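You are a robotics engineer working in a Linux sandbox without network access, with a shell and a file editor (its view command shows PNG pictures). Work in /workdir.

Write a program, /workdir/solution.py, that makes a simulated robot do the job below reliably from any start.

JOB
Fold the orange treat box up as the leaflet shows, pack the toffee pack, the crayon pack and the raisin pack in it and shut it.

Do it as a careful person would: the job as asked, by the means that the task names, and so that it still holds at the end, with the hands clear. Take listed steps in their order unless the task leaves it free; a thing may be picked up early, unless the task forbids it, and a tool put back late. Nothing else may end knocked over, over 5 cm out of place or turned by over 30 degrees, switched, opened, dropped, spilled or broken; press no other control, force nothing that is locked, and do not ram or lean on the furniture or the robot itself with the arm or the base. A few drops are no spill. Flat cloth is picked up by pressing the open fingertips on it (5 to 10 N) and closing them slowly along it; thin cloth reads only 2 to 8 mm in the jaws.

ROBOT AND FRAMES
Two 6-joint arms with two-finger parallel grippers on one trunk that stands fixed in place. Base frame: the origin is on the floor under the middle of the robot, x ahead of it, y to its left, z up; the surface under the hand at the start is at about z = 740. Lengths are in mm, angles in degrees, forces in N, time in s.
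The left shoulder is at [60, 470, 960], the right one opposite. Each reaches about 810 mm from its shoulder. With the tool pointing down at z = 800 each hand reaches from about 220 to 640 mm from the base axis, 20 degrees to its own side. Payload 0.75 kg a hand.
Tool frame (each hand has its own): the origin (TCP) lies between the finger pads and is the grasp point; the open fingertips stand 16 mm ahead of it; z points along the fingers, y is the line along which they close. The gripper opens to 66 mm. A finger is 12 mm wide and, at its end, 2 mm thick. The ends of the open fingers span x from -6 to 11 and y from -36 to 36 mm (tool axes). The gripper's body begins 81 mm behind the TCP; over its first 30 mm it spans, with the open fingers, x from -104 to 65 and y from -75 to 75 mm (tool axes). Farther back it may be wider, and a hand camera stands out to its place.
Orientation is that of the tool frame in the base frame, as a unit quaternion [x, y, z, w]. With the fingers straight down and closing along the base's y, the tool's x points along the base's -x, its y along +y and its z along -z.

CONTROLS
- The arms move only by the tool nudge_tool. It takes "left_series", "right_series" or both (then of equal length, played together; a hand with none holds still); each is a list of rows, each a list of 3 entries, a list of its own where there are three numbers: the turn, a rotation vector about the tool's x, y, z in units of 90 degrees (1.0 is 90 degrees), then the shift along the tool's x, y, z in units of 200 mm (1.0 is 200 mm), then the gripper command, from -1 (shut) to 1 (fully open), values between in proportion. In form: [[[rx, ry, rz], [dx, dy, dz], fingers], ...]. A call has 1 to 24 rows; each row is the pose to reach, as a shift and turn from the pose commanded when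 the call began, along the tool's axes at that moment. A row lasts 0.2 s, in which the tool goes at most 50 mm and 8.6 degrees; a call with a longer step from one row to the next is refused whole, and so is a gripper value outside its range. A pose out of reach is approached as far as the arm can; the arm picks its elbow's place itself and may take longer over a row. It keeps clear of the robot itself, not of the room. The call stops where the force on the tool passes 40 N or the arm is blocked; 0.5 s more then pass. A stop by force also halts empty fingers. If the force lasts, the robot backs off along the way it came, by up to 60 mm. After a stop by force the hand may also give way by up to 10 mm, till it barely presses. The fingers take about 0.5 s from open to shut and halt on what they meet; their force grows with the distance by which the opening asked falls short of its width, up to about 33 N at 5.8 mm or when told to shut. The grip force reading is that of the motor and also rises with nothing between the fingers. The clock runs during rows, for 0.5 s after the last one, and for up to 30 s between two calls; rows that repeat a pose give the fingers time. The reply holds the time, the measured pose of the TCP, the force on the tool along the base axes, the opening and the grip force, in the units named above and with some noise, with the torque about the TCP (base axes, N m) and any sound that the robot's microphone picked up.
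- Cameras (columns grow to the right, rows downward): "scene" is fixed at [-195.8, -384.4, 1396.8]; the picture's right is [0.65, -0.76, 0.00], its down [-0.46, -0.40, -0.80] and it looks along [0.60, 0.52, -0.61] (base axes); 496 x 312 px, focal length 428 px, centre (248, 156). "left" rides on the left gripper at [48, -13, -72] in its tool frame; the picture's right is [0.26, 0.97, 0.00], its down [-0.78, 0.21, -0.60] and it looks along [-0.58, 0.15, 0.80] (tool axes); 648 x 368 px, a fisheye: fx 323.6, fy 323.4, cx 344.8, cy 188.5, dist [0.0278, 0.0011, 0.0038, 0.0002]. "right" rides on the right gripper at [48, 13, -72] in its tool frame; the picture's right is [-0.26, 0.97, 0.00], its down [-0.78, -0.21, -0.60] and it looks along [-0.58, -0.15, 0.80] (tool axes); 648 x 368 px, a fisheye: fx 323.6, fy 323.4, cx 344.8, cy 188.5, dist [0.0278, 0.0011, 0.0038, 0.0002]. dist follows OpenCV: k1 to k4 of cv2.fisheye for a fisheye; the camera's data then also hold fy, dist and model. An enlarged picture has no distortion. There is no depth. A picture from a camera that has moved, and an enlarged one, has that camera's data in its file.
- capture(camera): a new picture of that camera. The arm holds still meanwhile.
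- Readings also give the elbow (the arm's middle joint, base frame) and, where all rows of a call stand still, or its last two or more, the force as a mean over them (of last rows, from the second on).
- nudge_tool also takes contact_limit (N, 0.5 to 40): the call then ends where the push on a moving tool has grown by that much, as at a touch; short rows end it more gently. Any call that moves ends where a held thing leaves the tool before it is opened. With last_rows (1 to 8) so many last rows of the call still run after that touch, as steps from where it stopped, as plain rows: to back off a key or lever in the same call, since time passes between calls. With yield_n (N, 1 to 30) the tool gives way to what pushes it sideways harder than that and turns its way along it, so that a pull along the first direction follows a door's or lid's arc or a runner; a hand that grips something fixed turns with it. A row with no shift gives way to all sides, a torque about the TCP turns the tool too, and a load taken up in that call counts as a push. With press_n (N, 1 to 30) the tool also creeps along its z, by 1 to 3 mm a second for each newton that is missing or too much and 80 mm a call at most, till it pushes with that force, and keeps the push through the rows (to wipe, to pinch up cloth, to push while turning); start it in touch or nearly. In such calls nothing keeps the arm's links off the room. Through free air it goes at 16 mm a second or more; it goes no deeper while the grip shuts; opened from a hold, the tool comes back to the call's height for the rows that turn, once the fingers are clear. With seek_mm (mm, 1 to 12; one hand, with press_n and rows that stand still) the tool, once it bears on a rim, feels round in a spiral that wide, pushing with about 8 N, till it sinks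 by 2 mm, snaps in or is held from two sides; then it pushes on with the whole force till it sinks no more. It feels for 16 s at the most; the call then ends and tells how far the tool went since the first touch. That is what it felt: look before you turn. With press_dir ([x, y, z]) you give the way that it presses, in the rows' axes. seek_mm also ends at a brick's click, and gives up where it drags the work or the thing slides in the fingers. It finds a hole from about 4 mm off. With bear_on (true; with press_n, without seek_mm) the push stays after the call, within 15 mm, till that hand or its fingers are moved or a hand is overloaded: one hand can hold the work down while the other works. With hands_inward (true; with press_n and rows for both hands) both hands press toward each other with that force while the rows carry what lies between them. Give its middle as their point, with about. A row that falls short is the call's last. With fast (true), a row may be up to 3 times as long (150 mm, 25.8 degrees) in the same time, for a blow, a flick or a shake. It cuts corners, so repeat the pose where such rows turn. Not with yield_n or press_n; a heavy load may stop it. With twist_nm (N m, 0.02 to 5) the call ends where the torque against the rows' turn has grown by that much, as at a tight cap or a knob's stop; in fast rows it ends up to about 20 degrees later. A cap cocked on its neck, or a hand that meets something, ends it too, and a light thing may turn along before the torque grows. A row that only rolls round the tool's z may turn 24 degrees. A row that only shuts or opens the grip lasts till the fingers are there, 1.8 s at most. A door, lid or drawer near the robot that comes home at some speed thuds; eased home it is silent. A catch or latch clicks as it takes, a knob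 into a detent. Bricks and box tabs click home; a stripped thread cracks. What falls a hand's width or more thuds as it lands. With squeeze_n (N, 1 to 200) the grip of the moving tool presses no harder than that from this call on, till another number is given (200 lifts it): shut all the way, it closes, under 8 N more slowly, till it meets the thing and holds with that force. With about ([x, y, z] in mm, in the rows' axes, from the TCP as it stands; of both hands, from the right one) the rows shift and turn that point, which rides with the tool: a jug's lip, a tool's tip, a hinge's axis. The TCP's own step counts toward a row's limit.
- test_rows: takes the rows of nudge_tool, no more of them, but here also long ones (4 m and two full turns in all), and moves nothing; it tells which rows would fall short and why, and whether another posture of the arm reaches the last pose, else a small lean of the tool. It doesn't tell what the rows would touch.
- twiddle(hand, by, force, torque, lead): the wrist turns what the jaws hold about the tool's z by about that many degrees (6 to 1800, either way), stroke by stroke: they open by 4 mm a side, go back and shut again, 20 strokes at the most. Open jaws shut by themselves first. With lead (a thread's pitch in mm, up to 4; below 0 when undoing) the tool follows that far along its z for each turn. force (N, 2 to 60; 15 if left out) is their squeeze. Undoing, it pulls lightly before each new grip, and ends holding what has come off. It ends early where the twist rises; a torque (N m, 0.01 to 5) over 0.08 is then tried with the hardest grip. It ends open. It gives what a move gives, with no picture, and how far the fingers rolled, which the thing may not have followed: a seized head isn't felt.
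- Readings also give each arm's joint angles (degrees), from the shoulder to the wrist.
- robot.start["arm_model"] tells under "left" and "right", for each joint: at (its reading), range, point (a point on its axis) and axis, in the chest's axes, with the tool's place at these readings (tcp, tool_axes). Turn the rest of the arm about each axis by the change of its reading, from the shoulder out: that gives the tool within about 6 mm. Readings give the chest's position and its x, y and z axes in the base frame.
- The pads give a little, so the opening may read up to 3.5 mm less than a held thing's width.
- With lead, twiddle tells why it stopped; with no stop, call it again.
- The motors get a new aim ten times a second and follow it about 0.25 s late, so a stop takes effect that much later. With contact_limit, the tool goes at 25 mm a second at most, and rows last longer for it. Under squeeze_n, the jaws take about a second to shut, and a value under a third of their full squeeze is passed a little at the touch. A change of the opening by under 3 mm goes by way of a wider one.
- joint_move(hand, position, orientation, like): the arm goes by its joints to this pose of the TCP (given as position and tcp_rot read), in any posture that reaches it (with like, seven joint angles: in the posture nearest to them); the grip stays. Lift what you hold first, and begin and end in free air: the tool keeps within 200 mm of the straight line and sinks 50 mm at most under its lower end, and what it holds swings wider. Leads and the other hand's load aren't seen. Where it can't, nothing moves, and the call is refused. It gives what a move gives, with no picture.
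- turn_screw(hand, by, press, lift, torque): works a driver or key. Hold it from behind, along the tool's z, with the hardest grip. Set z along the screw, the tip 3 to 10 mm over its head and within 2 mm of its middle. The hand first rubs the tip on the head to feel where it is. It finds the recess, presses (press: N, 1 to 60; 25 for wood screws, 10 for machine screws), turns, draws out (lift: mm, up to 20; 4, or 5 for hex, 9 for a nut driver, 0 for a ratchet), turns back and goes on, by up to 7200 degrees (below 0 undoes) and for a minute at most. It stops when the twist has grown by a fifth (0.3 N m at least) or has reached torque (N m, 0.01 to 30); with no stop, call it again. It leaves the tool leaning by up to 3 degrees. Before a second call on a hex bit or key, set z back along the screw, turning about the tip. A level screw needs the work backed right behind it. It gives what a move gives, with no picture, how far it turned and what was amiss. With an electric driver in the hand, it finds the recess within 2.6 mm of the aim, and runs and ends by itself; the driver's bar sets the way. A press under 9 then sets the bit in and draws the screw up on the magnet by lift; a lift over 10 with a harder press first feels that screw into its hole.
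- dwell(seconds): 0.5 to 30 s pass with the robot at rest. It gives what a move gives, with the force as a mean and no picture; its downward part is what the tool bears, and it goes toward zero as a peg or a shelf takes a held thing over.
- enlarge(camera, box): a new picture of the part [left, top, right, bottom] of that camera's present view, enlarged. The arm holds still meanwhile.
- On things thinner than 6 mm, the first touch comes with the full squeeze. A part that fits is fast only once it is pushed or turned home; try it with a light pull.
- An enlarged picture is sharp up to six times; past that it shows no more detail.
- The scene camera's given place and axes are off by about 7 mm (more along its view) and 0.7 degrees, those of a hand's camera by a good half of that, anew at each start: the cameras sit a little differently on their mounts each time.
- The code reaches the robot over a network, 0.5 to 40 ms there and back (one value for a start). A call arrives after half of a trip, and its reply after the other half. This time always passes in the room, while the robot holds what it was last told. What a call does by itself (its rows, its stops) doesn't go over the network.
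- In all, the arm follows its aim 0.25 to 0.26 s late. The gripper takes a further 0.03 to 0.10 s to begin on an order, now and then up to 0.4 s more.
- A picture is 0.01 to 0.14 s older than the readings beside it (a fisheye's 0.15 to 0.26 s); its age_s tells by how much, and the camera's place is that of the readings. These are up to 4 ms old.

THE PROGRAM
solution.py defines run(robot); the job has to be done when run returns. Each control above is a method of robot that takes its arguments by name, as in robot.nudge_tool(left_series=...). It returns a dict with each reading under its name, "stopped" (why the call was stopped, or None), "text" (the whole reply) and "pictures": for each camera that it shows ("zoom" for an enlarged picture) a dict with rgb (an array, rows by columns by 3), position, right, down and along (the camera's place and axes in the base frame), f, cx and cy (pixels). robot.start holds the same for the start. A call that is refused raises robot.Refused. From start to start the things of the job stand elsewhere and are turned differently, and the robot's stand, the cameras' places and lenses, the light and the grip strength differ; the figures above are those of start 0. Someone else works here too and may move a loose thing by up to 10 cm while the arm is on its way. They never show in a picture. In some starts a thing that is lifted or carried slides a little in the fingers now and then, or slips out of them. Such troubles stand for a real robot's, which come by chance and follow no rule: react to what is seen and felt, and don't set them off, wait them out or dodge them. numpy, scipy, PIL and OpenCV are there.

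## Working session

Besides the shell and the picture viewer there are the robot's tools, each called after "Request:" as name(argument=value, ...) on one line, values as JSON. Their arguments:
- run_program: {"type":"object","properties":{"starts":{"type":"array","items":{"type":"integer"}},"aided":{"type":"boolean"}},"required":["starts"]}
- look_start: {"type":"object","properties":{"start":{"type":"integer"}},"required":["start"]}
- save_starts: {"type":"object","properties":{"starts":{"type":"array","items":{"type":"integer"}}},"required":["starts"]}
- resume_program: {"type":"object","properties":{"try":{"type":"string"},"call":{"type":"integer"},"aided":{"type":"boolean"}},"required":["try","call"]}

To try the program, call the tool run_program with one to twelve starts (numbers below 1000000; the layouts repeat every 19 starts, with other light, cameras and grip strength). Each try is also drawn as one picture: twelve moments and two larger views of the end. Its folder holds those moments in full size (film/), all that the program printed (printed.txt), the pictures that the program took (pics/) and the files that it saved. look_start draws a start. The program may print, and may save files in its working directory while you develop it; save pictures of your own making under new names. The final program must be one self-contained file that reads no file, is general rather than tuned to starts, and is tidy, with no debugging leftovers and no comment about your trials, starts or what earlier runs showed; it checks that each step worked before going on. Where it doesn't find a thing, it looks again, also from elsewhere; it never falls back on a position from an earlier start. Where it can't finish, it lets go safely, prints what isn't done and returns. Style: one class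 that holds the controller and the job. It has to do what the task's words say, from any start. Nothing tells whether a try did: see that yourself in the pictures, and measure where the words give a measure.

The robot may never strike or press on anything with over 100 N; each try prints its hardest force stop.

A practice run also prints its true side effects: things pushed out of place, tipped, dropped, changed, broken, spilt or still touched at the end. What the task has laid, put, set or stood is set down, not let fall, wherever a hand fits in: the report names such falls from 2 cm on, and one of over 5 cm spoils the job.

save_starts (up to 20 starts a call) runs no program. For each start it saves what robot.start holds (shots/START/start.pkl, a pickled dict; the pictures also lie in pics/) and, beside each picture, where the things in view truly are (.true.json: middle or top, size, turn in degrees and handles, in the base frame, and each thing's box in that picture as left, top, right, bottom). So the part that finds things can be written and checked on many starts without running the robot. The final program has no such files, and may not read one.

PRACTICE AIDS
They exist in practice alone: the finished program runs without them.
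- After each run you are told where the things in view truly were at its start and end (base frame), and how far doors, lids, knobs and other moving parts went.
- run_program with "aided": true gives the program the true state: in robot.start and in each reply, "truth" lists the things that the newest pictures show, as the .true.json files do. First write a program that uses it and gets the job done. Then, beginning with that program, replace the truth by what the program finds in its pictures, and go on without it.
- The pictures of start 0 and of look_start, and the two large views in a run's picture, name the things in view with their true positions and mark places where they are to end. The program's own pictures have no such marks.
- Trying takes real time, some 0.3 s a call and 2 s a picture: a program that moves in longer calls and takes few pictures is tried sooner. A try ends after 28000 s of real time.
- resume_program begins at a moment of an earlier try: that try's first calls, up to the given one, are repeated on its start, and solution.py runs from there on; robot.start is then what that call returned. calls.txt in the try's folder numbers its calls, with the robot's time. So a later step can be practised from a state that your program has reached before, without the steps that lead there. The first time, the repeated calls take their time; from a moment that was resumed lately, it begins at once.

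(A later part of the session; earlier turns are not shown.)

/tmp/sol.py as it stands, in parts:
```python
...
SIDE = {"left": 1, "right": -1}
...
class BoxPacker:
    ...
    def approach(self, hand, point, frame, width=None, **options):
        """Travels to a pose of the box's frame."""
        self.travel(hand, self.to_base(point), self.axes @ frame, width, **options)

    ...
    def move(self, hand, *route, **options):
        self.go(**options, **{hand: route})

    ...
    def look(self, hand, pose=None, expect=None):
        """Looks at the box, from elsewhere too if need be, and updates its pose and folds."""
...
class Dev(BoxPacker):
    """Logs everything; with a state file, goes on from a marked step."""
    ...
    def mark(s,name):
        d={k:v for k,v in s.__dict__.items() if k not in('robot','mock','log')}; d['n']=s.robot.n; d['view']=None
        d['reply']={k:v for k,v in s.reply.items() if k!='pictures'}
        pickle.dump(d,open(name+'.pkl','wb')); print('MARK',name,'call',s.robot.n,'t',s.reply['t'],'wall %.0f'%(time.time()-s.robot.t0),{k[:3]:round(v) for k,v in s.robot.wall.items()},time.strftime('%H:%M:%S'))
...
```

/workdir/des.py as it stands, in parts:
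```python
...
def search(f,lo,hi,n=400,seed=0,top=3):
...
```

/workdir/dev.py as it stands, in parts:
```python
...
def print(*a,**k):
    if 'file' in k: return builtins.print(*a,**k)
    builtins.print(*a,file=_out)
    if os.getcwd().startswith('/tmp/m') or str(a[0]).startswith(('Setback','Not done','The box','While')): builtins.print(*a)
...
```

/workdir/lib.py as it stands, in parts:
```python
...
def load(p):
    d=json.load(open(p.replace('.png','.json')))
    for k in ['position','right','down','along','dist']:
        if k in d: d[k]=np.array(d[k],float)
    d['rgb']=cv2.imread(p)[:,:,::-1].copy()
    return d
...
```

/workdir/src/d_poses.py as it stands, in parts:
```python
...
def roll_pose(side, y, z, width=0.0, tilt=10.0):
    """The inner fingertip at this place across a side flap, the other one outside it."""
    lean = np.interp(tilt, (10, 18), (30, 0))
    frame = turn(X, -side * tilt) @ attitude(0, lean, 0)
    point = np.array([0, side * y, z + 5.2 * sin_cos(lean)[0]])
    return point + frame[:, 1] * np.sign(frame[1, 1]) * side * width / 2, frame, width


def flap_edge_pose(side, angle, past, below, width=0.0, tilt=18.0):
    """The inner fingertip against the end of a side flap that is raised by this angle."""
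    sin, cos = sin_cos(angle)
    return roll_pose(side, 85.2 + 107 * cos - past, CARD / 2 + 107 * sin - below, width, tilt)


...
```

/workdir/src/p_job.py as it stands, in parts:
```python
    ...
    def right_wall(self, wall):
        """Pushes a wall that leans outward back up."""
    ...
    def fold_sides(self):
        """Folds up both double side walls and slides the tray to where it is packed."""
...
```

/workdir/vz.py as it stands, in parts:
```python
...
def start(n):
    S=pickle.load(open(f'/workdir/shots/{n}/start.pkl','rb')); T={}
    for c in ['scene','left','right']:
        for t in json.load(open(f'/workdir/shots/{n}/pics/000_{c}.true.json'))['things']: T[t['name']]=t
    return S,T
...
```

```bash
cd /workdir; cat > ex/s1.py <<'E'
def raise_side(self, hand):
    side = SIDE[hand]
    self.approach(hand, *roll_pose(side, 200, 50, 0.0, 18))
    self.move(hand, roll_pose(side, 200, 8, 0.0, 18), step=20, exact=True)
    self.move(hand, roll_pose(side, 200, 1, 0.0, 18), step=3, hold=1)
    self.move(hand, roll_pose(side, 182, 1, 0.0, 18), step=3, hold=1)
    for a0 in (3,9,15,21,27):
        self.move(hand, *[flap_edge_pose(side, a, 10 + a / 5, min(10, 0.9 * a)) for a in (a0,a0+3)], step=12)
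    self.move(hand, roll_pose(side, 205, 45, 0.0, 18), roll_pose(side, 203, 5, 0.0, 18), step=12, hold=1)
    self.move(hand, roll_pose(side, 183, 5, 0.0, 18), step=4, hold=1)
    for a0 in range(12,88,6):
        self.move(hand, *[flap_edge_pose(side, a, np.interp(a, (12, 40, 90), (9, 12, 4)), np.interp(a, (12, 40, 90), (16, 17, 24)),
                                     np.interp(a, (60, 87), (0, 46)), np.interp(a, (30, 60, 87), (18, 15, 10)))
                      for a in (a0,a0+3)], step=12)
def run(robot):
    c=Dev(robot,'/workdir/runs/083_start13/fold_sides.pkl'); c.right_wall('back'); c.look("right", "top", {"back": 85}); c.mark('pre')
    raise_side(c,'right')
E
./b ex/s1.py; cat > lg <<'E'
#!/bin/bash
# lg [RUN] [pattern]: compact log
R=${1:-$(/workdir/last)}; [ -d "$R" ] || R=/workdir/runs/$R
grep -E "${2:-.}" $R/log.txt | grep -v settle | sed -E 's/^([0-9]+) t[0-9]+ ([a-z_]+):([0-9]+)[<a-z_]*/\1 \2/; s/\.[0-9]([] ])/\1/g; s/\.([] ])/\1/g; s/ t0 / /; s/ [lr][fb]e=(89|90)//g' | cut -c1-${W:-170}
E
chmod +x lg; grep -E 'fold_ear|hold_flap|let_go' runs/083_start5/log.txt | tail -22 | cut -c1-170; tail -12 runs/083_start5/out.txt | cut -c1-200
```

```text
189 t392 hold_flap:1008<fold_ears L[12.1 100.4 34.3] e[12.1 -11.6 23.3] F[-3 2 2] w0.0 box[-2. 0. 2.] -0 t0 lbe=81 lfe=73 B=86 F=79
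190 t394 settle:783<hold_flap L[12.2 100.1 34.2] e[12.2 -11.9 23.2] F[1 -1 1] w0.0 box[-2. 0. 2.] -0 t0 lbe=81 lfe=73 B=86 F=79
191 t394 settle:783<hold_flap L[11.1 100.7 33.1] e[11.1 -11.3 22.1] F[1 -1 1] w0.0 box[-2. 0. 2.] -0 t0 lbe=81 lfe=73 B=86 F=79
192 t395 settle:783<hold_flap L[10.9 101. 32.9] e[10.9 -11.1 21.9] F[0 -2 1] w0.0 box[-2. 0. 2.] -0 t0 lbe=81 lfe=73 B=86 F=79
193 t397 hold_flap:1009<fold_ears L[12.8 99.9 26.3] e[12.8 -12.1 22.3] F[-2 2 2] w0.0 box[-2. 0. 2.] -0 t0 lbe=81 lfe=73 B=86 F=79
198 t409 travel:847<fold_ear R[-82.8 -158.2 64.8] e[3. 1.8 4.8] F[2 2 -1] w0.0 box[-3. -0. 2.] -0 t0 lbe=81 lfe=73 rfe=83
199 t410 fold_ear:1172<fold_ears R[-84. -144.3 21.6] e[1.7 0.7 1.6] F[-2 -4 2] w0.0 box[-3. -0. 2.] -0 t0 lbe=81 lfe=73 rfe=83
200 t411 settle:783<fold_ear R[-83.6 -144. 20.3] e[2.1 1. 0.3] F[-1 -3 2] w0.0 box[-3. -0. 2.] -0 t0 lbe=81 lfe=73 rfe=83
201 t412 settle:783<fold_ear R[-85.8 -143.1 22.1] e[-0.1 1.9 2.1] F[2 3 -2] w0.0 box[-3. -0. 2.] -0 t0 lbe=81 lfe=73 rfe=83
202 t413 settle:783<fold_ear R[-85.5 -144.9 20.3] e[0.3 0.1 0.3] F[0 1 0] w0.0 box[-3. -0. 2.] -0 t0 lbe=81 lfe=73 rfe=83
203 t414 fold_ear:1173<fold_ears R[-85.4 -113.2 17.8] e[0.4 -0.2 1.8] F[-2 -3 1] w0.0 box[-3. -0. 2.] -0 t0 lbe=81 lfe=73 rfe=83
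204 t419 fold_ear:1174<fold_ears R[-34.3 -52.1 15. ] e[1.5 -0.7 -1. ] F[-2 -5 2] w0.0 box[-4. 22. 1.] -5 t0 rfe=115 lfe=77 lbe=80 rbe=13 F=79
205 t421 fold_ear:1175<fold_ears R[-25.8 -100.1 15.1] e[1.5 -0.1 -1.8] F[4 4 -2] w0.0 box[-4. 22. 1.] -5 t0 lfe=77 lbe=80 rfe=83 rbe=13
206 t422 fold_ear:1176<fold_ears R[-24.6 -129.6 116.1] e[2.6 0.4 -0.8] F[-1 0 -3] w0.0 box[-4. 22. 1.] -5 t0 lfe=77 lbe=80 F=79 B=85
207 t424 travel:847<fold_ear R[85.1 -161.3 60.2] e[0.3 -1.3 0.2] F[-3 -3 2] w0.0 box[-4. 22. 1.] -5 t0 lfe=77 lbe=80 rbe=13 F=79 B=85
208 t425 fold_ear:1172<fold_ears R[82.8 -147.2 19.3] e[-2. -2.2 -0.7] F[-2 -3 1] w0.0 box[-4. 22. 1.] -5 t0 lfe=77 lbe=80 rbe=13 F=79
209 t426 settle:783<fold_ear R[85.1 -144.9 19.7] e[0.2 0.1 -0.3] F[-3 -3 1] w0.0 box[-4. 22. 1.] -5 t0 lfe=77 lbe=80 rbe=13 F=79
210 t428 fold_ear:1173<fold_ears R[94.1 -119.1 19.1] e[9.3 -6.1 3.1] F[-2 -9 5] w0.0 box[6. 25. 2.] 1 t0 lfe=81 lbe=87 rbe=13 rw=12
211 t432 fold_ear:1174<fold_ears R[37.6 -51.7 14.6] e[2.5 -0.6 -1.4] F[-4 -6 0] w0.0 box[-23. 78. 2.] -28 t0 lbe=81 lfe=114 rbe=13 B=87 F=78 rw=14
212 t435 fold_ear:1175<fold_ears R[28.5 -103. 13.4] e[1.3 -0.4 -2.6] F[3 4 -3] w0.0 box[-24. 78. 2.] -28 t0 lbe=80 lfe=113 B=87 F=78 rbe=13 rw=14
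213 t436 fold_ear:1176<fold_ears R[27.9 -132.8 115.4] e[0.7 -0.2 -0.6] F[-1 0 -2] w0.0 box[-24. 78. 2.] -28 t0 lbe=80 lfe=113 B=87 F=78 rw=14
221 t453 let_go:1041<stand_clear L[14.8 98. 106.5] e[9.4 -9.6 27.1] F[0 -1 -2] w0.0 box[-26. 78. 1.] -27 t0 lbe=78 B=86 lfe=84 F=78 rw=14
   ! 214 stops so far: 1, the hardest at 42 N
  look 215 g78 0.47 at[311.8 128.9 -23.3] z0.0 sd[1.5 3.7 0.3] err[-23.2 -54.1 0.7] B=76~2(87) lbe=71~3(80) lfe=73~3(112) rbe=82~25 rfe=82~25(83)
   ! 216 stops so far: 1, the hardest at 42 N
  look 217 g64 0.42 at[390.2 187.5 11.7] z-0.1 sd[3.1 2.4 2.2] err[55.2 4.5 35.7] B=119~4(87) lbe=71~25(79) lfe=73~25(112) lo=23~15(1) lt=57~16(1) li=53~19(0) rbe=76~3 ro=-91~2 rw=51~3(14)
   ! 218 stops so far: 1, the hardest at 42 N
  look 219 g52 0.23 at[345.5 137.4 18.8] z-0.0 sd[5.9 5.4 1.7] err[10.5 -45.6 42.8] B=46~9(86) L=-10~14(1) lbe=71~25(79) lfe=73~25(112) rbe=74~5 rw=-80~2(14)
Setback while folding in the ears: the box is not to be made out.
   ! 220 stops so far: 1, the hardest at 42 N
   ! 221 stops so far: 1, the hardest at 42 N
   ! 222 stops so far: 1, the hardest at 42 N
   ! 223 stops so far: 1, the hardest at 42 N
Not done: folding in the ears, folding the side walls, packing, folding the wings, folding the tuck flap, shutting the lid.
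```

Request:
resume_program(try="083_start13", call=202, aided=true)

```text
start 13: the program ran to its end; ended at 441 s after 33 calls; force stops 0; side effects: treat box left side is still touched; picture: runs/084_start13/film.png
truly, at the start (base frame, mm): orange treat box middle [300.0, 144.0, 741.0], turned -116.0 degrees; toffee pack middle [253.0, -137.0, 749.0], turned -102.0 degrees; orange treat box inside top [303.0, 143.0, 743.0], turned -116.0 degrees; crayon pack middle [499.0, -55.0, 748.0], turned -62.0 degrees; raisin pack middle [516.0, -132.0, 749.0], turned -66.0 degrees; orange treat box left back ear middle [412.0, 203.0, 741.0], turned to 0.0 degrees (shut 90.0, open 0.0); orange treat box back wall middle [368.0, 111.0, 741.0], turned to -0.0 degrees (shut 90.0, open 0.0); orange treat box right lid wing middle [396.0, -3.0, 741.0], turned to 0.0 degrees (shut 90.0, open 0.0); orange treat box left outer wall middle [347.0, 241.0, 741.0], turned to -0.0 degrees (shut 90.0, open 0.0); orange treat box left lid wing middle [475.0, 158.0, 741.0], turned to 0.0 degrees (shut 90.0, open 0.0); orange treat box left wall top middle [360.0, 266.0, 741.0], turned to -0.0 degrees (shut 90.0, open 0.0); orange treat box lid middle [435.0, 78.0, 741.0], turned to -0.0 degrees (shut 90.0, open 0.0); orange treat box left inner wall middle [371.0, 291.0, 741.0], turned to 0.0 degrees (shut 90.0, open 0.0); orange treat box right back ear middle [322.0, 20.0, 741.0], turned to 0.0 degrees (shut 90.0, open 0.0); orange treat box left front ear middle [278.0, 269.0, 741.0], turned to -0.0 degrees (shut 90.0, open 0.0); orange treat box front wall middle [232.0, 178.0, 741.0], turned to 0.0 degrees (shut 90.0, open 0.0)
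truly, at the end (base frame, mm): orange treat box middle [357.0, 104.0, 744.0], turned -90.0 degrees; toffee pack middle [297.0, -178.0, 749.0], turned -90.0 degrees; orange treat box inside top [361.0, 104.0, 745.0], turned -90.0 degrees; crayon pack middle [388.0, -177.0, 748.0], turned -90.0 degrees; raisin pack middle [516.0, -132.0, 749.0], turned -66.0 degrees; orange treat box left wall top middle [356.0, 240.0, 741.0], turned to 1.2 degrees (shut 90.0, open 0.0); orange treat box left outer wall middle [357.0, 212.0, 741.0], turned to 1.6 degrees (shut 90.0, open 0.0); orange treat box left inner wall middle [356.0, 267.0, 742.0], turned to 0.4 degrees (shut 90.0, open 0.0); orange treat box left front ear middle [321.0, 192.0, 768.0], turned to 70.4 degrees (shut 90.0, open 0.0); orange treat box left back ear middle [388.0, 189.0, 766.0], turned to 80.2 degrees (shut 90.0, open 0.0); orange treat box right lid wing middle [413.0, 18.0, 846.0], turned to 1.3 degrees (shut 90.0, open 0.0); orange treat box right front ear middle [322.0, 20.0, 773.0], turned to 76.6 degrees (shut 90.0, open 0.0); orange treat box right back ear middle [388.0, 21.0, 771.0], turned to 79.7 degrees (shut 90.0, open 0.0); orange treat box right outer wall middle [357.0, -4.0, 748.0], turned to 1.7 degrees (shut 90.0, open 0.0); orange treat box right wall top middle [357.0, -31.0, 749.0], turned to -11.1 degrees (shut 90.0, open 0.0); orange treat box right inner wall middle [357.0, -58.0, 745.0], turned to 0.2 degrees (shut 90.0, open 0.0)
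truly, parts that move: orange treat box left back ear turns from 90 (shut) to 0 (open) degrees: 0 at the start, -39.1 to 156.7 on the way, 80.2 at the end; orange treat box back wall turns from 90 (shut) to 0 (open) degrees: -0 at the start, -0.1 to 86.5 on the way, 86.5 at the end; orange treat box right lid wing turns from 90 (shut) to 0 (open) degrees: 0 at the start, 0 to 4.7 on the way, 1.3 at the end; orange treat box left outer wall turns from 90 (shut) to 0 (open) degrees: -0 at the start, -0.7 to 22.6 on the way, 1.6 at the end; orange treat box left lid wing turns from 90 (shut) to 0 (open) degrees: 0 at the start, 0 to 0.1 on the way, 0.1 at the end; orange treat box left wall top turns from 90 (shut) to 0 (open) degrees: -0 at the start, -0.4 to 1.3 on the way, 1.2 at the end; orange treat box lid turns from 90 (shut) to 0 (open) degrees: -0 at the start, -1 to 4.2 on the way, 1.5 at the end; orange treat box left inner wall turns from 90 (shut) to 0 (open) degrees: 0 at the start, 0 to 0.5 on the way, 0.4 at the end
```

```bash
cd /workdir; ./lg 084_start13 raise_side | sed 's/ [lr][fb]e=[0-9]*//g'; ./lg 083_start5 | awk '$1>=166 && $1<=189' | cut -c1-150
```

```text
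209 travel R[1 -198 48] e[1 1 -1] F[3 4 -2] w0 box[-2 -2 1] 0
210 raise_side R[0 -199 9] e[0 1 1] F[1 1 2] w0 box[-2 -2 1] 0
214 raise_side R[1 -198 3] e[1 1 2] F[-3 -3 2] w0 box[-2 -2 1] 0
215 raise_side R[2 -190 1] e[2 -8 0] F[-5 -16 8] w0 box[-1 -1 1] 0
216 raise_side R[2 -190 1] e[2 -10 -5] F[-1 -9 -3] w0 box[-1 -1 2] 0 t1
217 raise_side R[2 -189 4] e[2 -11 -8] F[0 -7 -3] w0 box[-1 -1 7] 0 t5 lo=4 ri=-5 rt=-6 ro=-4
218 raise_side R[2 -179 19] e[2 -6 -5] F[0 -5 -3] w0 box[-1 2 22] 0 t15 lo=15 ri=-14 rt=-17 ro=-12
219 raise_side R[2 -173 32] e[2 -5 -2] F[1 -5 -3] w0 box[-1 4 28] 0 t19 lo=19 ri=-14 rt=-25 ro=-12
220 raise_side R[2 -167 41] e[2 -5 -3] F[2 -4 -2] w0 box[-1 6 32] 0 t23 lo=23 ri=-14 rt=-33 ro=-12
221 raise_side R[0 -200 6] e[0 2 1] F[-2 -2 1] w0 box[-1 -1 3] 0 t2 rt=-11
222 raise_side R[0 -182 7 ] e[0 0 2 ] F[-3 -2 2] w0 box[-1 -1 3] 0 t2 rt=-11
223 raise_side R[-1 -181 10] e[-1 -1 -2] F[0 -1 -2] w0 box[-1 -1 3] 0 t2 rt=-11
224 raise_side R[-1 -175 20] e[-1 -0 -2] F[-1 0 -2] w0 box[-1 -1 3] 0 t2 rt=-11
225 raise_side R[-1 -170 30] e[-1 -0 -3] F[-1 -1 -2] w0 box[-1 -1 3] 0 t2 rt=-11
226 raise_side R[0 -163 40] e[0 -0 -2] F[0 -1 -3] w0 box[-1 -1 3] 0 t2 rt=-11
227 raise_side R[-0 -156 48] e[-0 -0 -3] F[0 0 -2] w0 box[-1 -1 3] 0 t2 rt=-11
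228 raise_side R[-0 -150 56] e[-0 -0 -3] F[0 -1 -3] w0 box[-1 -1 3] 0 t2 rt=-11
229 raise_side R[-2 -145 62] e[-2 -2 -4 ] F[0 0 -2] w0 box[-1 -1 3] 0 t2 rt=-11
230 raise_side R[-0 -136 70 ] e[-0 -2 -2] F[-2 -4 1] w0 box[-1 -1 3] 0 t2 rt=-11
231 raise_side R[-1 -129 74 ] e[-1 -1 -3] F[3 4 -1] w5 box[-1 -1 3] 0 t2 rt=-11
232 raise_side R[0 -123 78] e[0 0 -1] F[-1 -2 1] w14 box[-1 -1 3] 0 t2 rt=-11
233 raise_side R[-0 -119 82] e[-0 -0 0] F[-2 -5 0] w25 box[-1 -1 3] 0 t2 rt=-11
234 raise_side R[-0 -114 83] e[-0 -0 0] F[-2 -4 1] w35 box[-1 -1 3] 0 t2 rt=-11
235 raise_side R[-0 -110 82] e[-0 -1 -0] F[-2 -5 1] w45 box[-1 -1 3] 0 t2 rt=-11
169 fold_ear R[-86 -112 17] e[-0 0 1] F[-3 -3 0] w0 box[-2 -0 2] 0 rfe=-13 lfe=73 lbe=81
170 fold_ear R[-33 -52 16] e[1 -0 0] F[-1 -4 1] w0 box[-2 -0 2] 0 rfe=161 lfe=73 lbe=81 F=79 rbe=-10 B=79
171 fold_ear R[-26 -101 14] e[0 -1 -2] F[2 3 -2] w0 box[-2 -0 2] 0 rfe=84 lfe=73 lbe=81 rbe=-10 F=79
172 fold_ear R[-26 -129 116] e[0 0 0] F[-1 -1 -2] w0 box[-2 -0 2] 0 lfe=73 lbe=81 rfe=83
173 travel R[83 -158 60] e[-2 1 0] F[-3 -3 1] w0 box[-2 -0 2] 0 lfe=73 lbe=81 rbe=-10
174 fold_ear R[84 -143 20] e[-1 1 0] F[-3 -5 3] w0 box[-2 -0 2] 0 lfe=73 rbe=-10 lbe=81
178 fold_ear R[105 -126 28] e[20 -13 12] F[2 -20 12] w0 box[0 2 7] 1 t4 lo=4 rbe=-10 lfe=73 lbe=81
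179 fold_ear R[66 -126 28] e[0 0 0] F[-1 -4 0] w0 box[2 2 1] 2 rbe=13 lfe=73 lbe=81 rfe=83
180 let_go R[70 -147 112] e[3 -1 2] F[2 5 -2] w0 box[2 2 1] 2 lfe=73 lbe=81 rbe=13 F=79
181 travel R[-24 -333 213] e[3 -0 3] F[3 3 1] w65 box[2 2 1] 2 lfe=73 lbe=81 F=79 B=87
182 let_go L[8 107 92] e[11 -8 27] F[3 -1 -2] w0 box[2 2 2] 2 lbe=81 lfe=73 B=86 F=79
184 travel L[-11 206 231] e[2 -0 21] F[0 1 -2] w65 box[2 2 2] 2 lfe=73 lbe=81
185 travel L[20 126 214] e[5 -3 24] F[-2 2 0] w65 box[2 2 2] 2 lbe=81 lfe=73 B=86 F=79
188 travel L[9 102 93] e[9 -9 23] F[2 -1 1] w0 box[-2 0 2] -0 lbe=81 lfe=73 B=86 F=79
189 hold_flap L[12 100 34] e[12 -11 23] F[-3 2 2] w0 box[-2 0 2] -0 lbe=81 lfe=73 B=86 F=79
```

```bash
cd /workdir; grep -n '^def ' dev_old.py | cut -c1-70 | tr '\n' ';' | cut -c1-2500; echo; sed -n '/^def run/,$p' runs/049_start5/solution.py | tail -14 | cut -c1-220; cut -c1-190 runs/049_start5/printed.txt | sed 's/ l[fb]e=[0-9]*//g; s/LID~[0-9]*//' | tail -32
```

```text
62:def fin(p,R,w=66):;65:def pin(a,out,facing,tilt,w,g=None):;68:def rep(c,t,h): c.say(t+' F%s w%.1f'%(np.round(c.reply[h+'_wrist_fo;69:def pinch(c,h,xy,out,facing,push=12,sq=8,top=45):;79:def arc(hinge,out,r,deg,off=0):;82:def drag(c,h,goal,th,at=(0,20),force=10):;91:def hold(c,h,xy,A,force=12,via=(),w=66):;94:def unhold(c,h,up=70):;96:def wallpath(P,out,lo,hi,r=37):;98:def pinch2(c,h,edge,out,facing,push=15,sq=10,top=40):;110:def fork(e,sg,phi,L=48,az=0,s0=25,u0=29,back=12,up=1):;119:def crank(c,e,top=170,h='left',dwell=0):;133:def ang(c,k,d):;135:def ear(c,e,sg,phi,top=170,r=33,s=11):;148:def roll1(c,sg,edge=16):;158:def inner(sg,a1,a2,r,off=0):;160:def roll2(c,sg):;173:def roll3(c,sg):;186:def wallin(c,e,top=88):;193:def roll4(c,sg):;210:def wallin2(c,e,sg,top=88):;221:def lift(c,sg):;232:def over(c,sg):;239:def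 roll5(c,sg):;252:def roll6(c,sg):;269:def earpress(c,sg,f=12):;273:def lift2(c,sg):;281:def roll7(c,sg):;292:def roll8(c,sg):;304:def lift1(c,sg):;314:def side(c,sg,mk='',leave=None):;328:def side2(c,sg,mk='',leave=None):;341:def wingpose(sg,th,lam,up=1,psi=-6,l=62,u0=27,tilt=0,back=84):;347:def tuckpose(sg,th,lam,up=-1,psi=-6,y=52,u0=22,back=84):;352:def holdwall(c,sg,push=8,x=0):;356:def letwall(c,sg):;359:def pack(c,name,y,tilt):;368:def tuck(c,top=100):;374:def wing(c,sg,top=110,keep=False):;381:def holdfront(c,sg,push=8):;385:def letfront(c,sg):;389:def lidframe(phi,back=84):;392:def wingtip(sg,th,phi,off=0,l=66,u0=30):;395:def both(c,t): c.say(t+' F%s%s'%(np.round(c.reply['left_wrist_forc;396:def swing(c):;410:def clear(o,A): return 1.5+5.5*abs(o@A[:,0])+2*abs(o@A[:,1]);411:def wt(sg,th,A,phi=-6,l=58,u0=30,off=0):;414:def wingpush(c,sg,top=175):;423:def lidtip(phi,A,y,l=82,off=0):;425:def tucktip(phi,th,A,y,u0=22,off=0):;429:def swing2(c,sg,end=56):;442:def shut(c):;454:def ridge(phi,th,sa=30,sb=24,y=0,gap=0):;459:def shut2(c,h='left',phi0=45,top=110):;474:def backstop(c,lean=2,force=10):;477:def shut3(c,phi0=55,th0=44,u0=26):;493:def tk(f,t,A,y=0,off=0,u0=24,back=88):;496:def swing3(c,end=56):;511:def shut4(c,y=-15):;523:def wing2(c,sg,top=148,dwell=4):;530:def slide(c,h,xy):;533:def tuck2(c,leave,top=102):;544:def down(c,f0,t0,y=-15):;548:def holdfront(c,sg,push=8):;552:def letfront(c,sg):;555:def tuck3(c,leave,top=102,end=60):;567:def enter(c,f0=61,top=102,end=71):;581:def shut5(c,top=114,y=-15):;592:def vee(f,t,u0=27,y=-12,w=None,back=92,dx=0):;598:def shut6(c,top=104,dx=0):;616:def home(c,dx=6):;

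def run(robot):
    c=Dev(robot,state='/workdir/runs/043_start5/ears.pkl')
    tb=(lambda:None) if MOCK(c) else c.true_box
    wallin2(c,1,-1,93); tb(); c.mark('in')
    lift1(c,-1); tb(); lift2(c,-1); c.mark('up'); over(c,-1); tb(); c.mark('over'); roll8(c,-1)
120 wall in F[ 4  3 -3] w0.0 R[ 55.2 -88.7  94. ] e[ 1.2 -0.7 -1. ] box[0. 0. 2.] -0 t0 LID=3 rbe=81 rw=4 B~93 F~81
121 off F[ 5  3 -1] w0.0 R[ 100.6 -149.3  118.6] e[ 0.6  0.7 -1.4] box[0. 0. 2.] -0 t0 F=81 B=87 rbe=81 
MARK in call 121 t 231.2
127 touch F[ -6 -11   8] w61.1 R[  -0.2 -156.4    5.6] e[-0.2 -6.2 -1. ] box[0. 1. 2.] -0 t0 rfe=80 rbe=81 B~87 F~81 
128 lift F[ 0 -4  0] w60.5 R[   1.6 -134.1   50.8] e[ 1.6 -4.1  0.7] box[1. 2. 1.] -0 t0 rfe=80 rbe=81 rt=22 ri=32 B~87 F~81 
129 back F[ 2  4 -2] w60.2 R[   0.1 -175.    55.1] e[0.1 0.2 1.9] box[1. 2. 1.] -0 t0 rfe=80 rbe=81 rt=7 ri=12 B~87 F~81 
134 touch F[-3 -8  3] w60.8 R[   0.7 -155.7    6.2] e[ 0.7 -4.7 -2.4] box[0. 0. 2.] -0 t0 rfe=80 rbe=81 rt=6 ri=12 B~87 F~81 
135 lift 30 F[ 0 -3 -1] w60.5 R[   1.9 -139.    39.1] e[ 1.9 -3.8 -2.5] box[0. 0. 1.] 1 t0 rfe=80 rbe=81 ro=7 rt=18 ri=26 B~87 F~81 
136 lift 60 F[-2 -7  1] w60.2 R[   1.2 -101.8   75.9] e[ 1.2 -2.9 -1.4] box[0. 0. 3.] 1 t1 rfe=80 rbe=81 ro=30 rt=24 ri=32 B~87 F~81 
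137 lift 90 F[-3 -8  2] w60.2 R[  1.6 -51.9  87.2] e[ 1.6 -0.7  0.1] box[0. 0. 1.] 1 t0 rfe=84 ro=67 rt=24 ri=31 B~84 F~81
MARK up call 137 t 259.2
138 over F[-2 -8  3] w60.2 R[  1.8 -40.2  77.8] e[ 1.8 -0.2 -0.8] box[0. 0. 1.] 1 t0 rfe=88 ro=85 rt=20 ri=25 B~84 F~81
139 over F[-3 -8  5] w60.5 R[  2.5 -24.2  55.7] e[ 2.5 -1.2  1.1] box[0. 0. 1.] 1 t0 F=81 rfe=90 ro=90 rt=63 ri=30 B~84
141 back F[ 2  4 -1] w60.2 R[   1.1 -183.8  114.9] e[1.1 1.2 0.3] box[0. 0. 2.] 1 t0 B=84 rt=30 ri=15 F~81 
MARK over call 141 t 266.8
143 up F[-2 -7  2] w46.1 R[  1.2 -96.9  71.9] e[ 1.2 -1.9 -0.7] box[0. 0. 1.] 0 t0 rfe=88 rbe=88 ro=84 rt=36 ri=16 B~82 F~81 
144 over F[-3 -6  4] w45.8 R[  2.9 -81.4  55.3] e[ 2.9 -0.4  2.7] box[0. 0. 1.] 0 t0 rfe=90 rbe=90 ro=90 rt=66 ri=29 B~82 F~81 
145 roll F[1 0 6] w46.1 R[  3.1 -80.3  47.4] e[3.1 0.7 6.8] box[0. 0. 1.] 0 t0 rfe=90 rbe=90 ro=90 rt=76 ri=39 B~82 F~82 
146 roll F[-1 -3  3] w41.6 R[  0.4 -75.2  32.5] e[0.4 4.3 3.9] box[0. 0. 1.] 0 t0 rfe=89 rbe=89 ro=88 rt=88 ri=50 B~83 F~82 
MARK half call 146 t 276.2
147 roll F[-2 -4  3] w27.2 R[  0.4 -72.1  25.2] e[0.4 2.4 2.6] box[0. 0. 1.] 0 t0 F=83 rfe=89 rbe=89 ro=88 rt=87 ri=64 B~83
148 squeezed F[0 1 2] w8.3 R[  1.7 -77.9  25.5] e[1.7 2.1 5.9] box[1. 1. 1.] 0 t0 rfe=90 rbe=90 ro=90 rt=70 ri=110 B~84 F~84 
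MARK squeezed call 148 t 278.9
149 let go F[0 1 2] w40.3 R[  2.3 -77.6  20.4] e[2.3 2.4 0.8] box[1. 1. 1.] 0 t0 rfe=89 rbe=89 ro=88 rt=68 ri=88 B~84 F~84 
```

```bash
cd /workdir; sed -n '221,238p;273,280p;292,313p' dev_old.py | cut -c1-240; ./lg 083_start13 | awk '$1>=183 && $1<=202' | cut -c1-150
```

```text
def lift(c,sg):
    h=HANDS[sg<0]; G=lambda *r,**k:c.go(**k,**{h:list(r)}); A=attitude(0,30,0); w=60
    def B(y,z): return (np.array([0,sg*(y-w/2),z]),A,w)
    c.travel(h,(0,sg*150,110),A,w)
    A=attitude(0,30,0); A=turn((1,0,0),-sg*6)@A
    B=lambda y,z:(np.array([0,sg*y,z])+A[:,1]*np.sign(A[1,1])*(-sg*w/2),A,w)
    G(B(198,50),B(198,10),step=20,exact=True); G(B(198,3.5),step=3,hold=1); rep(c,'down',h)
    G(B(190,3.5),B(180,3.5),step=3,hold=1); rep(c,'touch',h)
    def E(a,over): a=np.radians(a); return B(83.2+107*np.cos(a)-over,max(3.5,1.5+107*np.sin(a)-min(8,a*40)))
    for lo,hi in ((3,12),(15,30),(36,60),(66,90)):
        G(*[E(a,10-a/9) for a in range(lo,hi+1,3)],step=12,hold=1); rep(c,'lift %d'%hi,h)
def over(c,sg):
    h=HANDS[sg<0]; G=lambda *r,**k:c.go(**k,**{h:list(r)}); A=attitude(0,30,0)
    def Bp(y,z): return (np.array([0,sg*(y-30),z+2.6]),A,60)
    G(Bp(84,84),Bp(70,76),step=8,hold=1); rep(c,'over',h)
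    G(Bp(58,64),Bp(53,52),step=8,hold=1); rep(c,'over',h)
    G(Bp(56,70),Bp(75,90),Bp(110,112),step=12)
    G(Bp(140,118),Bp(215,112),step=20,hold=1); rep(c,'back',h)
def lift2(c,sg):
    h=HANDS[sg<0]; G=lambda *r,**k:c.go(**k,**{h:list(r)}); w=60; A=attitude(0,30,0)
    B=lambda y,z:(np.array([0,sg*(y-w/2),z+2.6]),A,w)
    G(B(200,60),B(200,6),step=20,exact=True); G(B(181,6),step=4,hold=1); rep(c,'touch',h)
    def E(a,over,below): a=np.radians(a); return B(83.2+105*np.cos(a)-over,1.5+105*np.sin(a)-below)
    for lo,hi in ((12,30),(33,60),(63,90)):
        G(*[E(a,np.interp(a,(12,40,90),(7,10,2)),np.interp(a,(12,40,90),(15,15,22))) for a in range(lo,hi+1,3)],step=12,hold=1); rep(c,'lift %d'%hi,h)

def roll8(c,sg):
    h=HANDS[sg<0]; G=lambda *r,**k:c.go(**k,**{h:list(r)}); o=HANDS[sg>0]
    def S(ya,z,yb=None):
        yb=ya+46 if yb is None else yb; return (np.array([0,sg*(ya+yb)/2,z+2.6]),attitude(0,30,0),yb-ya)
    G(S(165,100),S(165,54),step=20); G(S(135,56),S(110,68),S(88,73),S(72,70),step=8,hold=1); rep(c,'up',h)
    G(S(62,60),S(58,50),step=6,hold=1); rep(c,'over',h)
    G(S(58,38,104),step=6,hold=1); rep(c,'roll',h)
    G(S(59,26,100),step=6,hold=1); rep(c,'roll',h); c.mark('half')
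    G(S(61,20,88),step=6,hold=1); rep(c,'roll',h)
    p=S(75,17,85)[0]
    G((p,None,0),step=20,hold=4); rep(c,'squeezed',h); c.mark('squeezed')
    G((p,None,40),step=20,hold=3); rep(c,'let go',h)
def lift1(c,sg):
    h=HANDS[sg<0]; G=lambda *r,**k:c.go(**k,**{h:list(r)}); A=attitude(0,30,0); w=60
    c.travel(h,(0,sg*150,110),A,w)
    A=turn((1,0,0),-sg*6)@A
    B=lambda y,z:(np.array([0,sg*y,z])+A[:,1]*np.sign(A[1,1])*(-sg*w/2),A,w)
    G(B(198,50),B(198,10),step=20,exact=True); G(B(198,3.5),step=3,hold=1)
    G(B(190,3.5),B(180,3.5),step=3,hold=1); rep(c,'touch',h)
    def E(a,over): a=np.radians(a); return B(83.2+107*np.cos(a)-over,max(3.5,1.5+107*np.sin(a)-min(8,a*40)))
    G(*[E(a,10+a/5) for a in range(3,31,3)],step=12,hold=1); rep(c,'lift',h)
    G(B(205,50),step=12,hold=1); rep(c,'back',h)
183 travel R[-85 -162 59] e[0 -2 -0] F[2 3 -1] w0 box[-1 -3 1] -0 lfe=70 lbe=80 rfe=-12 F=75
184 fold_ear R[-83 -146 22] e[2 -1 2] F[-2 -3 2] w0 box[-1 -3 1] -0 lfe=70 lbe=80 rfe=-12 F=75
188 fold_ear R[-86 -119 12] e[-0 -6 -3] F[-7 -14 9] w0 box[-1 -2 0] -0 rfe=-15 lfe=70 lbe=80 F=74
189 fold_ear R[-33 -55 12] e[3 -3 -3] F[-1 -5 1] w0 box[0 0 1] 1 rfe=159 lfe=70 lbe=80 F=80 rbe=-9
190 fold_ear R[-28 -101 14] e[-0 -0 -4] F[3 4 -2] w0 box[0 0 1] 1 rfe=82 lfe=70 lbe=80 rbe=-9 F=80
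191 fold_ear R[-28 -131 115] e[0 -1 -3] F[-1 -1 -3] w0 box[0 0 1] 1 lfe=70 lbe=80 rfe=82
192 travel R[84 -160 58] e[-1 -0 -1] F[-2 -3 2] w0 box[0 0 1] 1 lfe=70 lbe=80 rbe=-9
193 fold_ear R[85 -147 18] e[-0 -2 -1] F[-3 -6 3] w0 box[0 0 1] 1 lfe=70 lbe=80 rbe=-9
197 fold_ear R[93 -124 12 ] e[7 -11 -4 ] F[-1 -14 4] w0 box[0 0 1] 1 rbe=-17 lfe=70 lbe=80
198 fold_ear R[36 -53 9] e[-1 -2 -6] F[-4 -5 2] w0 box[0 0 0] 1 rbe=155 lfe=70 lbe=80 B=81 rfe=82
199 fold_ear R[29 -105 12] e[0 -3 -5] F[2 5 -3] w0 box[0 0 1] 1 rbe=80 lfe=70 lbe=80 rfe=77
200 fold_ear R[28 -133 113] e[-0 -0 -4] F[0 1 -2] w0 box[0 0 1] 1 lfe=70 lbe=80 rbe=80 rfe=77
201 travel R[15 -130 186] e[0 -0 -3] F[-3 -4 0] w66 box[0 0 1] 1 lfe=70 lbe=80 F=78 B=80
```

```bash
cd /workdir; cat >> dev.py <<'E'
def auto(robot):
    import glob
    for f in sorted(glob.glob('/workdir/runs/*/[a-z]*.pkl'),reverse=True):
        if re.search(r'/[vf]\d+\.pkl',f) or int(f.split('/')[3][:3])<83: continue
        r=pickle.load(open(f,'rb'))['reply']
        if abs(r['t']-robot.start['t'])<2.5 and np.abs(np.r_[r['left_position'],r['right_position']]-np.r_[robot.start['left_position'],robot.start['right_position']]).max()<2.5: print('from',f); return f
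    raise SystemExit('no mark')
E
cat > ex/s1.py <<'E'
def raise_side(self, hand):
    side = SIDE[hand]
    self.approach(hand, *roll_pose(side, 200, 50, 0.0, 18))
    self.move(hand, roll_pose(side, 200, 8, 0.0, 18), step=20, exact=True)
    self.move(hand, roll_pose(side, 200, 1, 0.0, 18), step=3, hold=1)
    self.move(hand, roll_pose(side, 182, 1, 0.0, 18), step=3, hold=1)
    self.move(hand, *[flap_edge_pose(side, a, 10 + a / 5, min(10, 0.9 * a)) for a in range(3, 31, 3)], step=12, hold=1)
    self.move(hand, roll_pose(side, 205, 45, 0.0, 18), roll_pose(side, 203, 5, 0.0, 18), step=12, hold=1)
    self.move(hand, roll_pose(side, 183, 5, 0.0, 18), step=4, hold=1)
    for a0 in range(12,88,12):
        self.move(hand, *[flap_edge_pose(side, a, np.interp(a, (12, 40, 90), (9, 12, 4)), np.interp(a, (12, 40, 90), (16, 17, 24)),
                                     np.interp(a, (60, 87), (0, 46)), np.interp(a, (30, 60, 87), (18, 15, 10)))
                      for a in range(a0,min(88,a0+12),3)], step=12)
def run(robot):
    c=Dev(robot,auto(robot)); c.right_wall('back'); c.look("right", "top", {"back": 85}); c.mark('pre')
    raise_side(c,'right')
E
./b ex/s1.py
```

```text
(no output)
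```

Request:
resume_program(try="083_start13", call=202, aided=true)

```text
start 13: the program ran to its end; ended at 434 s after 21 calls; force stops 0; side effects: treat box left side is still touched; picture: runs/085_start13/film.png
truly, at the start (base frame, mm): orange treat box middle [300.0, 144.0, 741.0], turned -116.0 degrees; toffee pack middle [253.0, -137.0, 749.0], turned -102.0 degrees; orange treat box inside top [303.0, 143.0, 743.0], turned -116.0 degrees; crayon pack middle [499.0, -55.0, 748.0], turned -62.0 degrees; raisin pack middle [516.0, -132.0, 749.0], turned -66.0 degrees; orange treat box left back ear middle [412.0, 203.0, 741.0], turned to 0.0 degrees (shut 90.0, open 0.0); orange treat box back wall middle [368.0, 111.0, 741.0], turned to -0.0 degrees (shut 90.0, open 0.0); orange treat box right lid wing middle [396.0, -3.0, 741.0], turned to 0.0 degrees (shut 90.0, open 0.0); orange treat box left outer wall middle [347.0, 241.0, 741.0], turned to -0.0 degrees (shut 90.0, open 0.0); orange treat box left lid wing middle [475.0, 158.0, 741.0], turned to 0.0 degrees (shut 90.0, open 0.0); orange treat box left wall top middle [360.0, 266.0, 741.0], turned to -0.0 degrees (shut 90.0, open 0.0); orange treat box lid middle [435.0, 78.0, 741.0], turned to -0.0 degrees (shut 90.0, open 0.0); orange treat box left inner wall middle [371.0, 291.0, 741.0], turned to 0.0 degrees (shut 90.0, open 0.0); orange treat box right back ear middle [322.0, 20.0, 741.0], turned to 0.0 degrees (shut 90.0, open 0.0); orange treat box left front ear middle [278.0, 269.0, 741.0], turned to -0.0 degrees (shut 90.0, open 0.0); orange treat box front wall middle [232.0, 178.0, 741.0], turned to 0.0 degrees (shut 90.0, open 0.0)
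truly, at the end (base frame, mm): orange treat box middle [357.0, 104.0, 742.0], turned -90.0 degrees; toffee pack middle [297.0, -178.0, 749.0], turned -90.0 degrees; orange treat box inside top [361.0, 104.0, 743.0], turned -90.0 degrees; crayon pack middle [388.0, -177.0, 748.0], turned -90.0 degrees; raisin pack middle [516.0, -132.0, 749.0], turned -66.0 degrees; orange treat box left wall top middle [357.0, 240.0, 741.0], turned to 1.2 degrees (shut 90.0, open 0.0); orange treat box left outer wall middle [357.0, 212.0, 741.0], turned to -0.0 degrees (shut 90.0, open 0.0); orange treat box left inner wall middle [356.0, 267.0, 742.0], turned to 0.5 degrees (shut 90.0, open 0.0); orange treat box left front ear middle [321.0, 192.0, 768.0], turned to 70.4 degrees (shut 90.0, open 0.0); orange treat box left back ear middle [388.0, 188.0, 766.0], turned to 80.4 degrees (shut 90.0, open 0.0); orange treat box right lid wing middle [414.0, 15.0, 842.0], turned to 1.3 degrees (shut 90.0, open 0.0); orange treat box right front ear middle [322.0, 19.0, 769.0], turned to 76.6 degrees (shut 90.0, open 0.0); orange treat box right inner wall middle [358.0, -51.0, 767.0], turned to 34.9 degrees (shut 90.0, open 0.0); orange treat box right back ear middle [389.0, 21.0, 766.0], turned to 79.7 degrees (shut 90.0, open 0.0); orange treat box right wall top middle [358.0, -31.0, 750.0], turned to -1.1 degrees (shut 90.0, open 0.0); orange treat box right outer wall middle [357.0, -3.0, 746.0], turned to 9.4 degrees (shut 90.0, open 0.0)
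truly, parts that move: orange treat box left back ear turns from 90 (shut) to 0 (open) degrees: 0 at the start, 0 to 80.4 on the way, 80.4 at the end; orange treat box back wall turns from 90 (shut) to 0 (open) degrees: -0 at the start, -0 to 86.5 on the way, 86.5 at the end; orange treat box right lid wing turns from 90 (shut) to 0 (open) degrees: 0 at the start, 0 to 4.8 on the way, 1.3 at the end; orange treat box left outer wall turns from 90 (shut) to 0 (open) degrees: -0 at the start, -0.1 to 4 on the way, -0 at the end; orange treat box left lid wing turns from 90 (shut) to 0 (open) degrees: 0 at the start, 0 to 0.1 on the way, 0.1 at the end; orange treat box left wall top turns from 90 (shut) to 0 (open) degrees: -0 at the start, -0 to 1.2 on the way, 1.2 at the end; orange treat box lid turns from 90 (shut) to 0 (open) degrees: -0 at the start, -1 to 4.3 on the way, 1.5 at the end; orange treat box left inner wall turns from 90 (shut) to 0 (open) degrees: 0 at the start, 0 to 0.5 on the way, 0.5 at the end
```

```bash
cd /workdir; ./lg "" raise_side | sed 's/ l[fb]e=[0-9]*//g' | tail -12
```

```text
212 raise_side R[0 -200 1] e[0 0 0] F[-3 -4 4] w0 box[-1 -2 1] 0 rbe=80 rfe=77
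213 raise_side R[0 -191 1] e[0 -9 0] F[-9 -18 12] w0 box[-1 -2 1] 0 rbe=80 rfe=77
214 raise_side R[2 -165 45] e[2 -3 0] F[0 -5 -1] w0 box[0 -1 0] 0 ri=47 rt=14 rbe=80 rfe=77
215 raise_side R[-1 -203 6] e[-1 -0 1] F[-2 -3 1] w0 box[0 -1 1] 0 ri=20 rbe=80 rfe=77
216 raise_side R[-0 -189 3 ] e[-0 -6 -2 ] F[-4 -12 4] w0 box[0 -1 1] 0 ri=19 rbe=80 rfe=77
217 raise_side R[0 -180 20] e[0 -4 -3 ] F[0 -4 0] w0 box[0 -1 0] 0 ri=36 rt=5 rbe=80 rfe=77
218 raise_side R[-0 -167 39] e[-0 -3 -3] F[0 -2 -2] w0 box[0 -1 1] 0 ri=42 rt=10 ro=7 rbe=80 rfe=77
219 raise_side R[0 -154 55] e[0 -5 -4] F[1 -2 -2] w0 box[0 -1 2] 0 t1 ri=47 rt=13 ro=13 rfe=77 rbe=80
220 raise_side R[1 -138 67] e[1 -4 -4] F[-1 -5 0] w0 box[0 -0 6] 0 t4 lo=3 ri=60 rt=14 ro=14 rfe=77 rbe=80
221 raise_side R[0 -128 75] e[0 -4 -4] F[-2 -5 1] w15 box[0 -0 6] 0 t4 lo=4 ri=71 rt=14 ro=24 rfe=77 rbe=80
222 raise_side R[-0 -116 81] e[-0 -2 -1] F[-2 -5 0] w35 box[0 -1 1] 0 ri=35 rfe=77 rbe=80 ro=9
223 raise_side R[0 -111 81] e[0 -2 -1] F[-2 -4 0] w46 box[0 -1 1] 0 rfe=77 ri=35 rbe=80 ro=9
```

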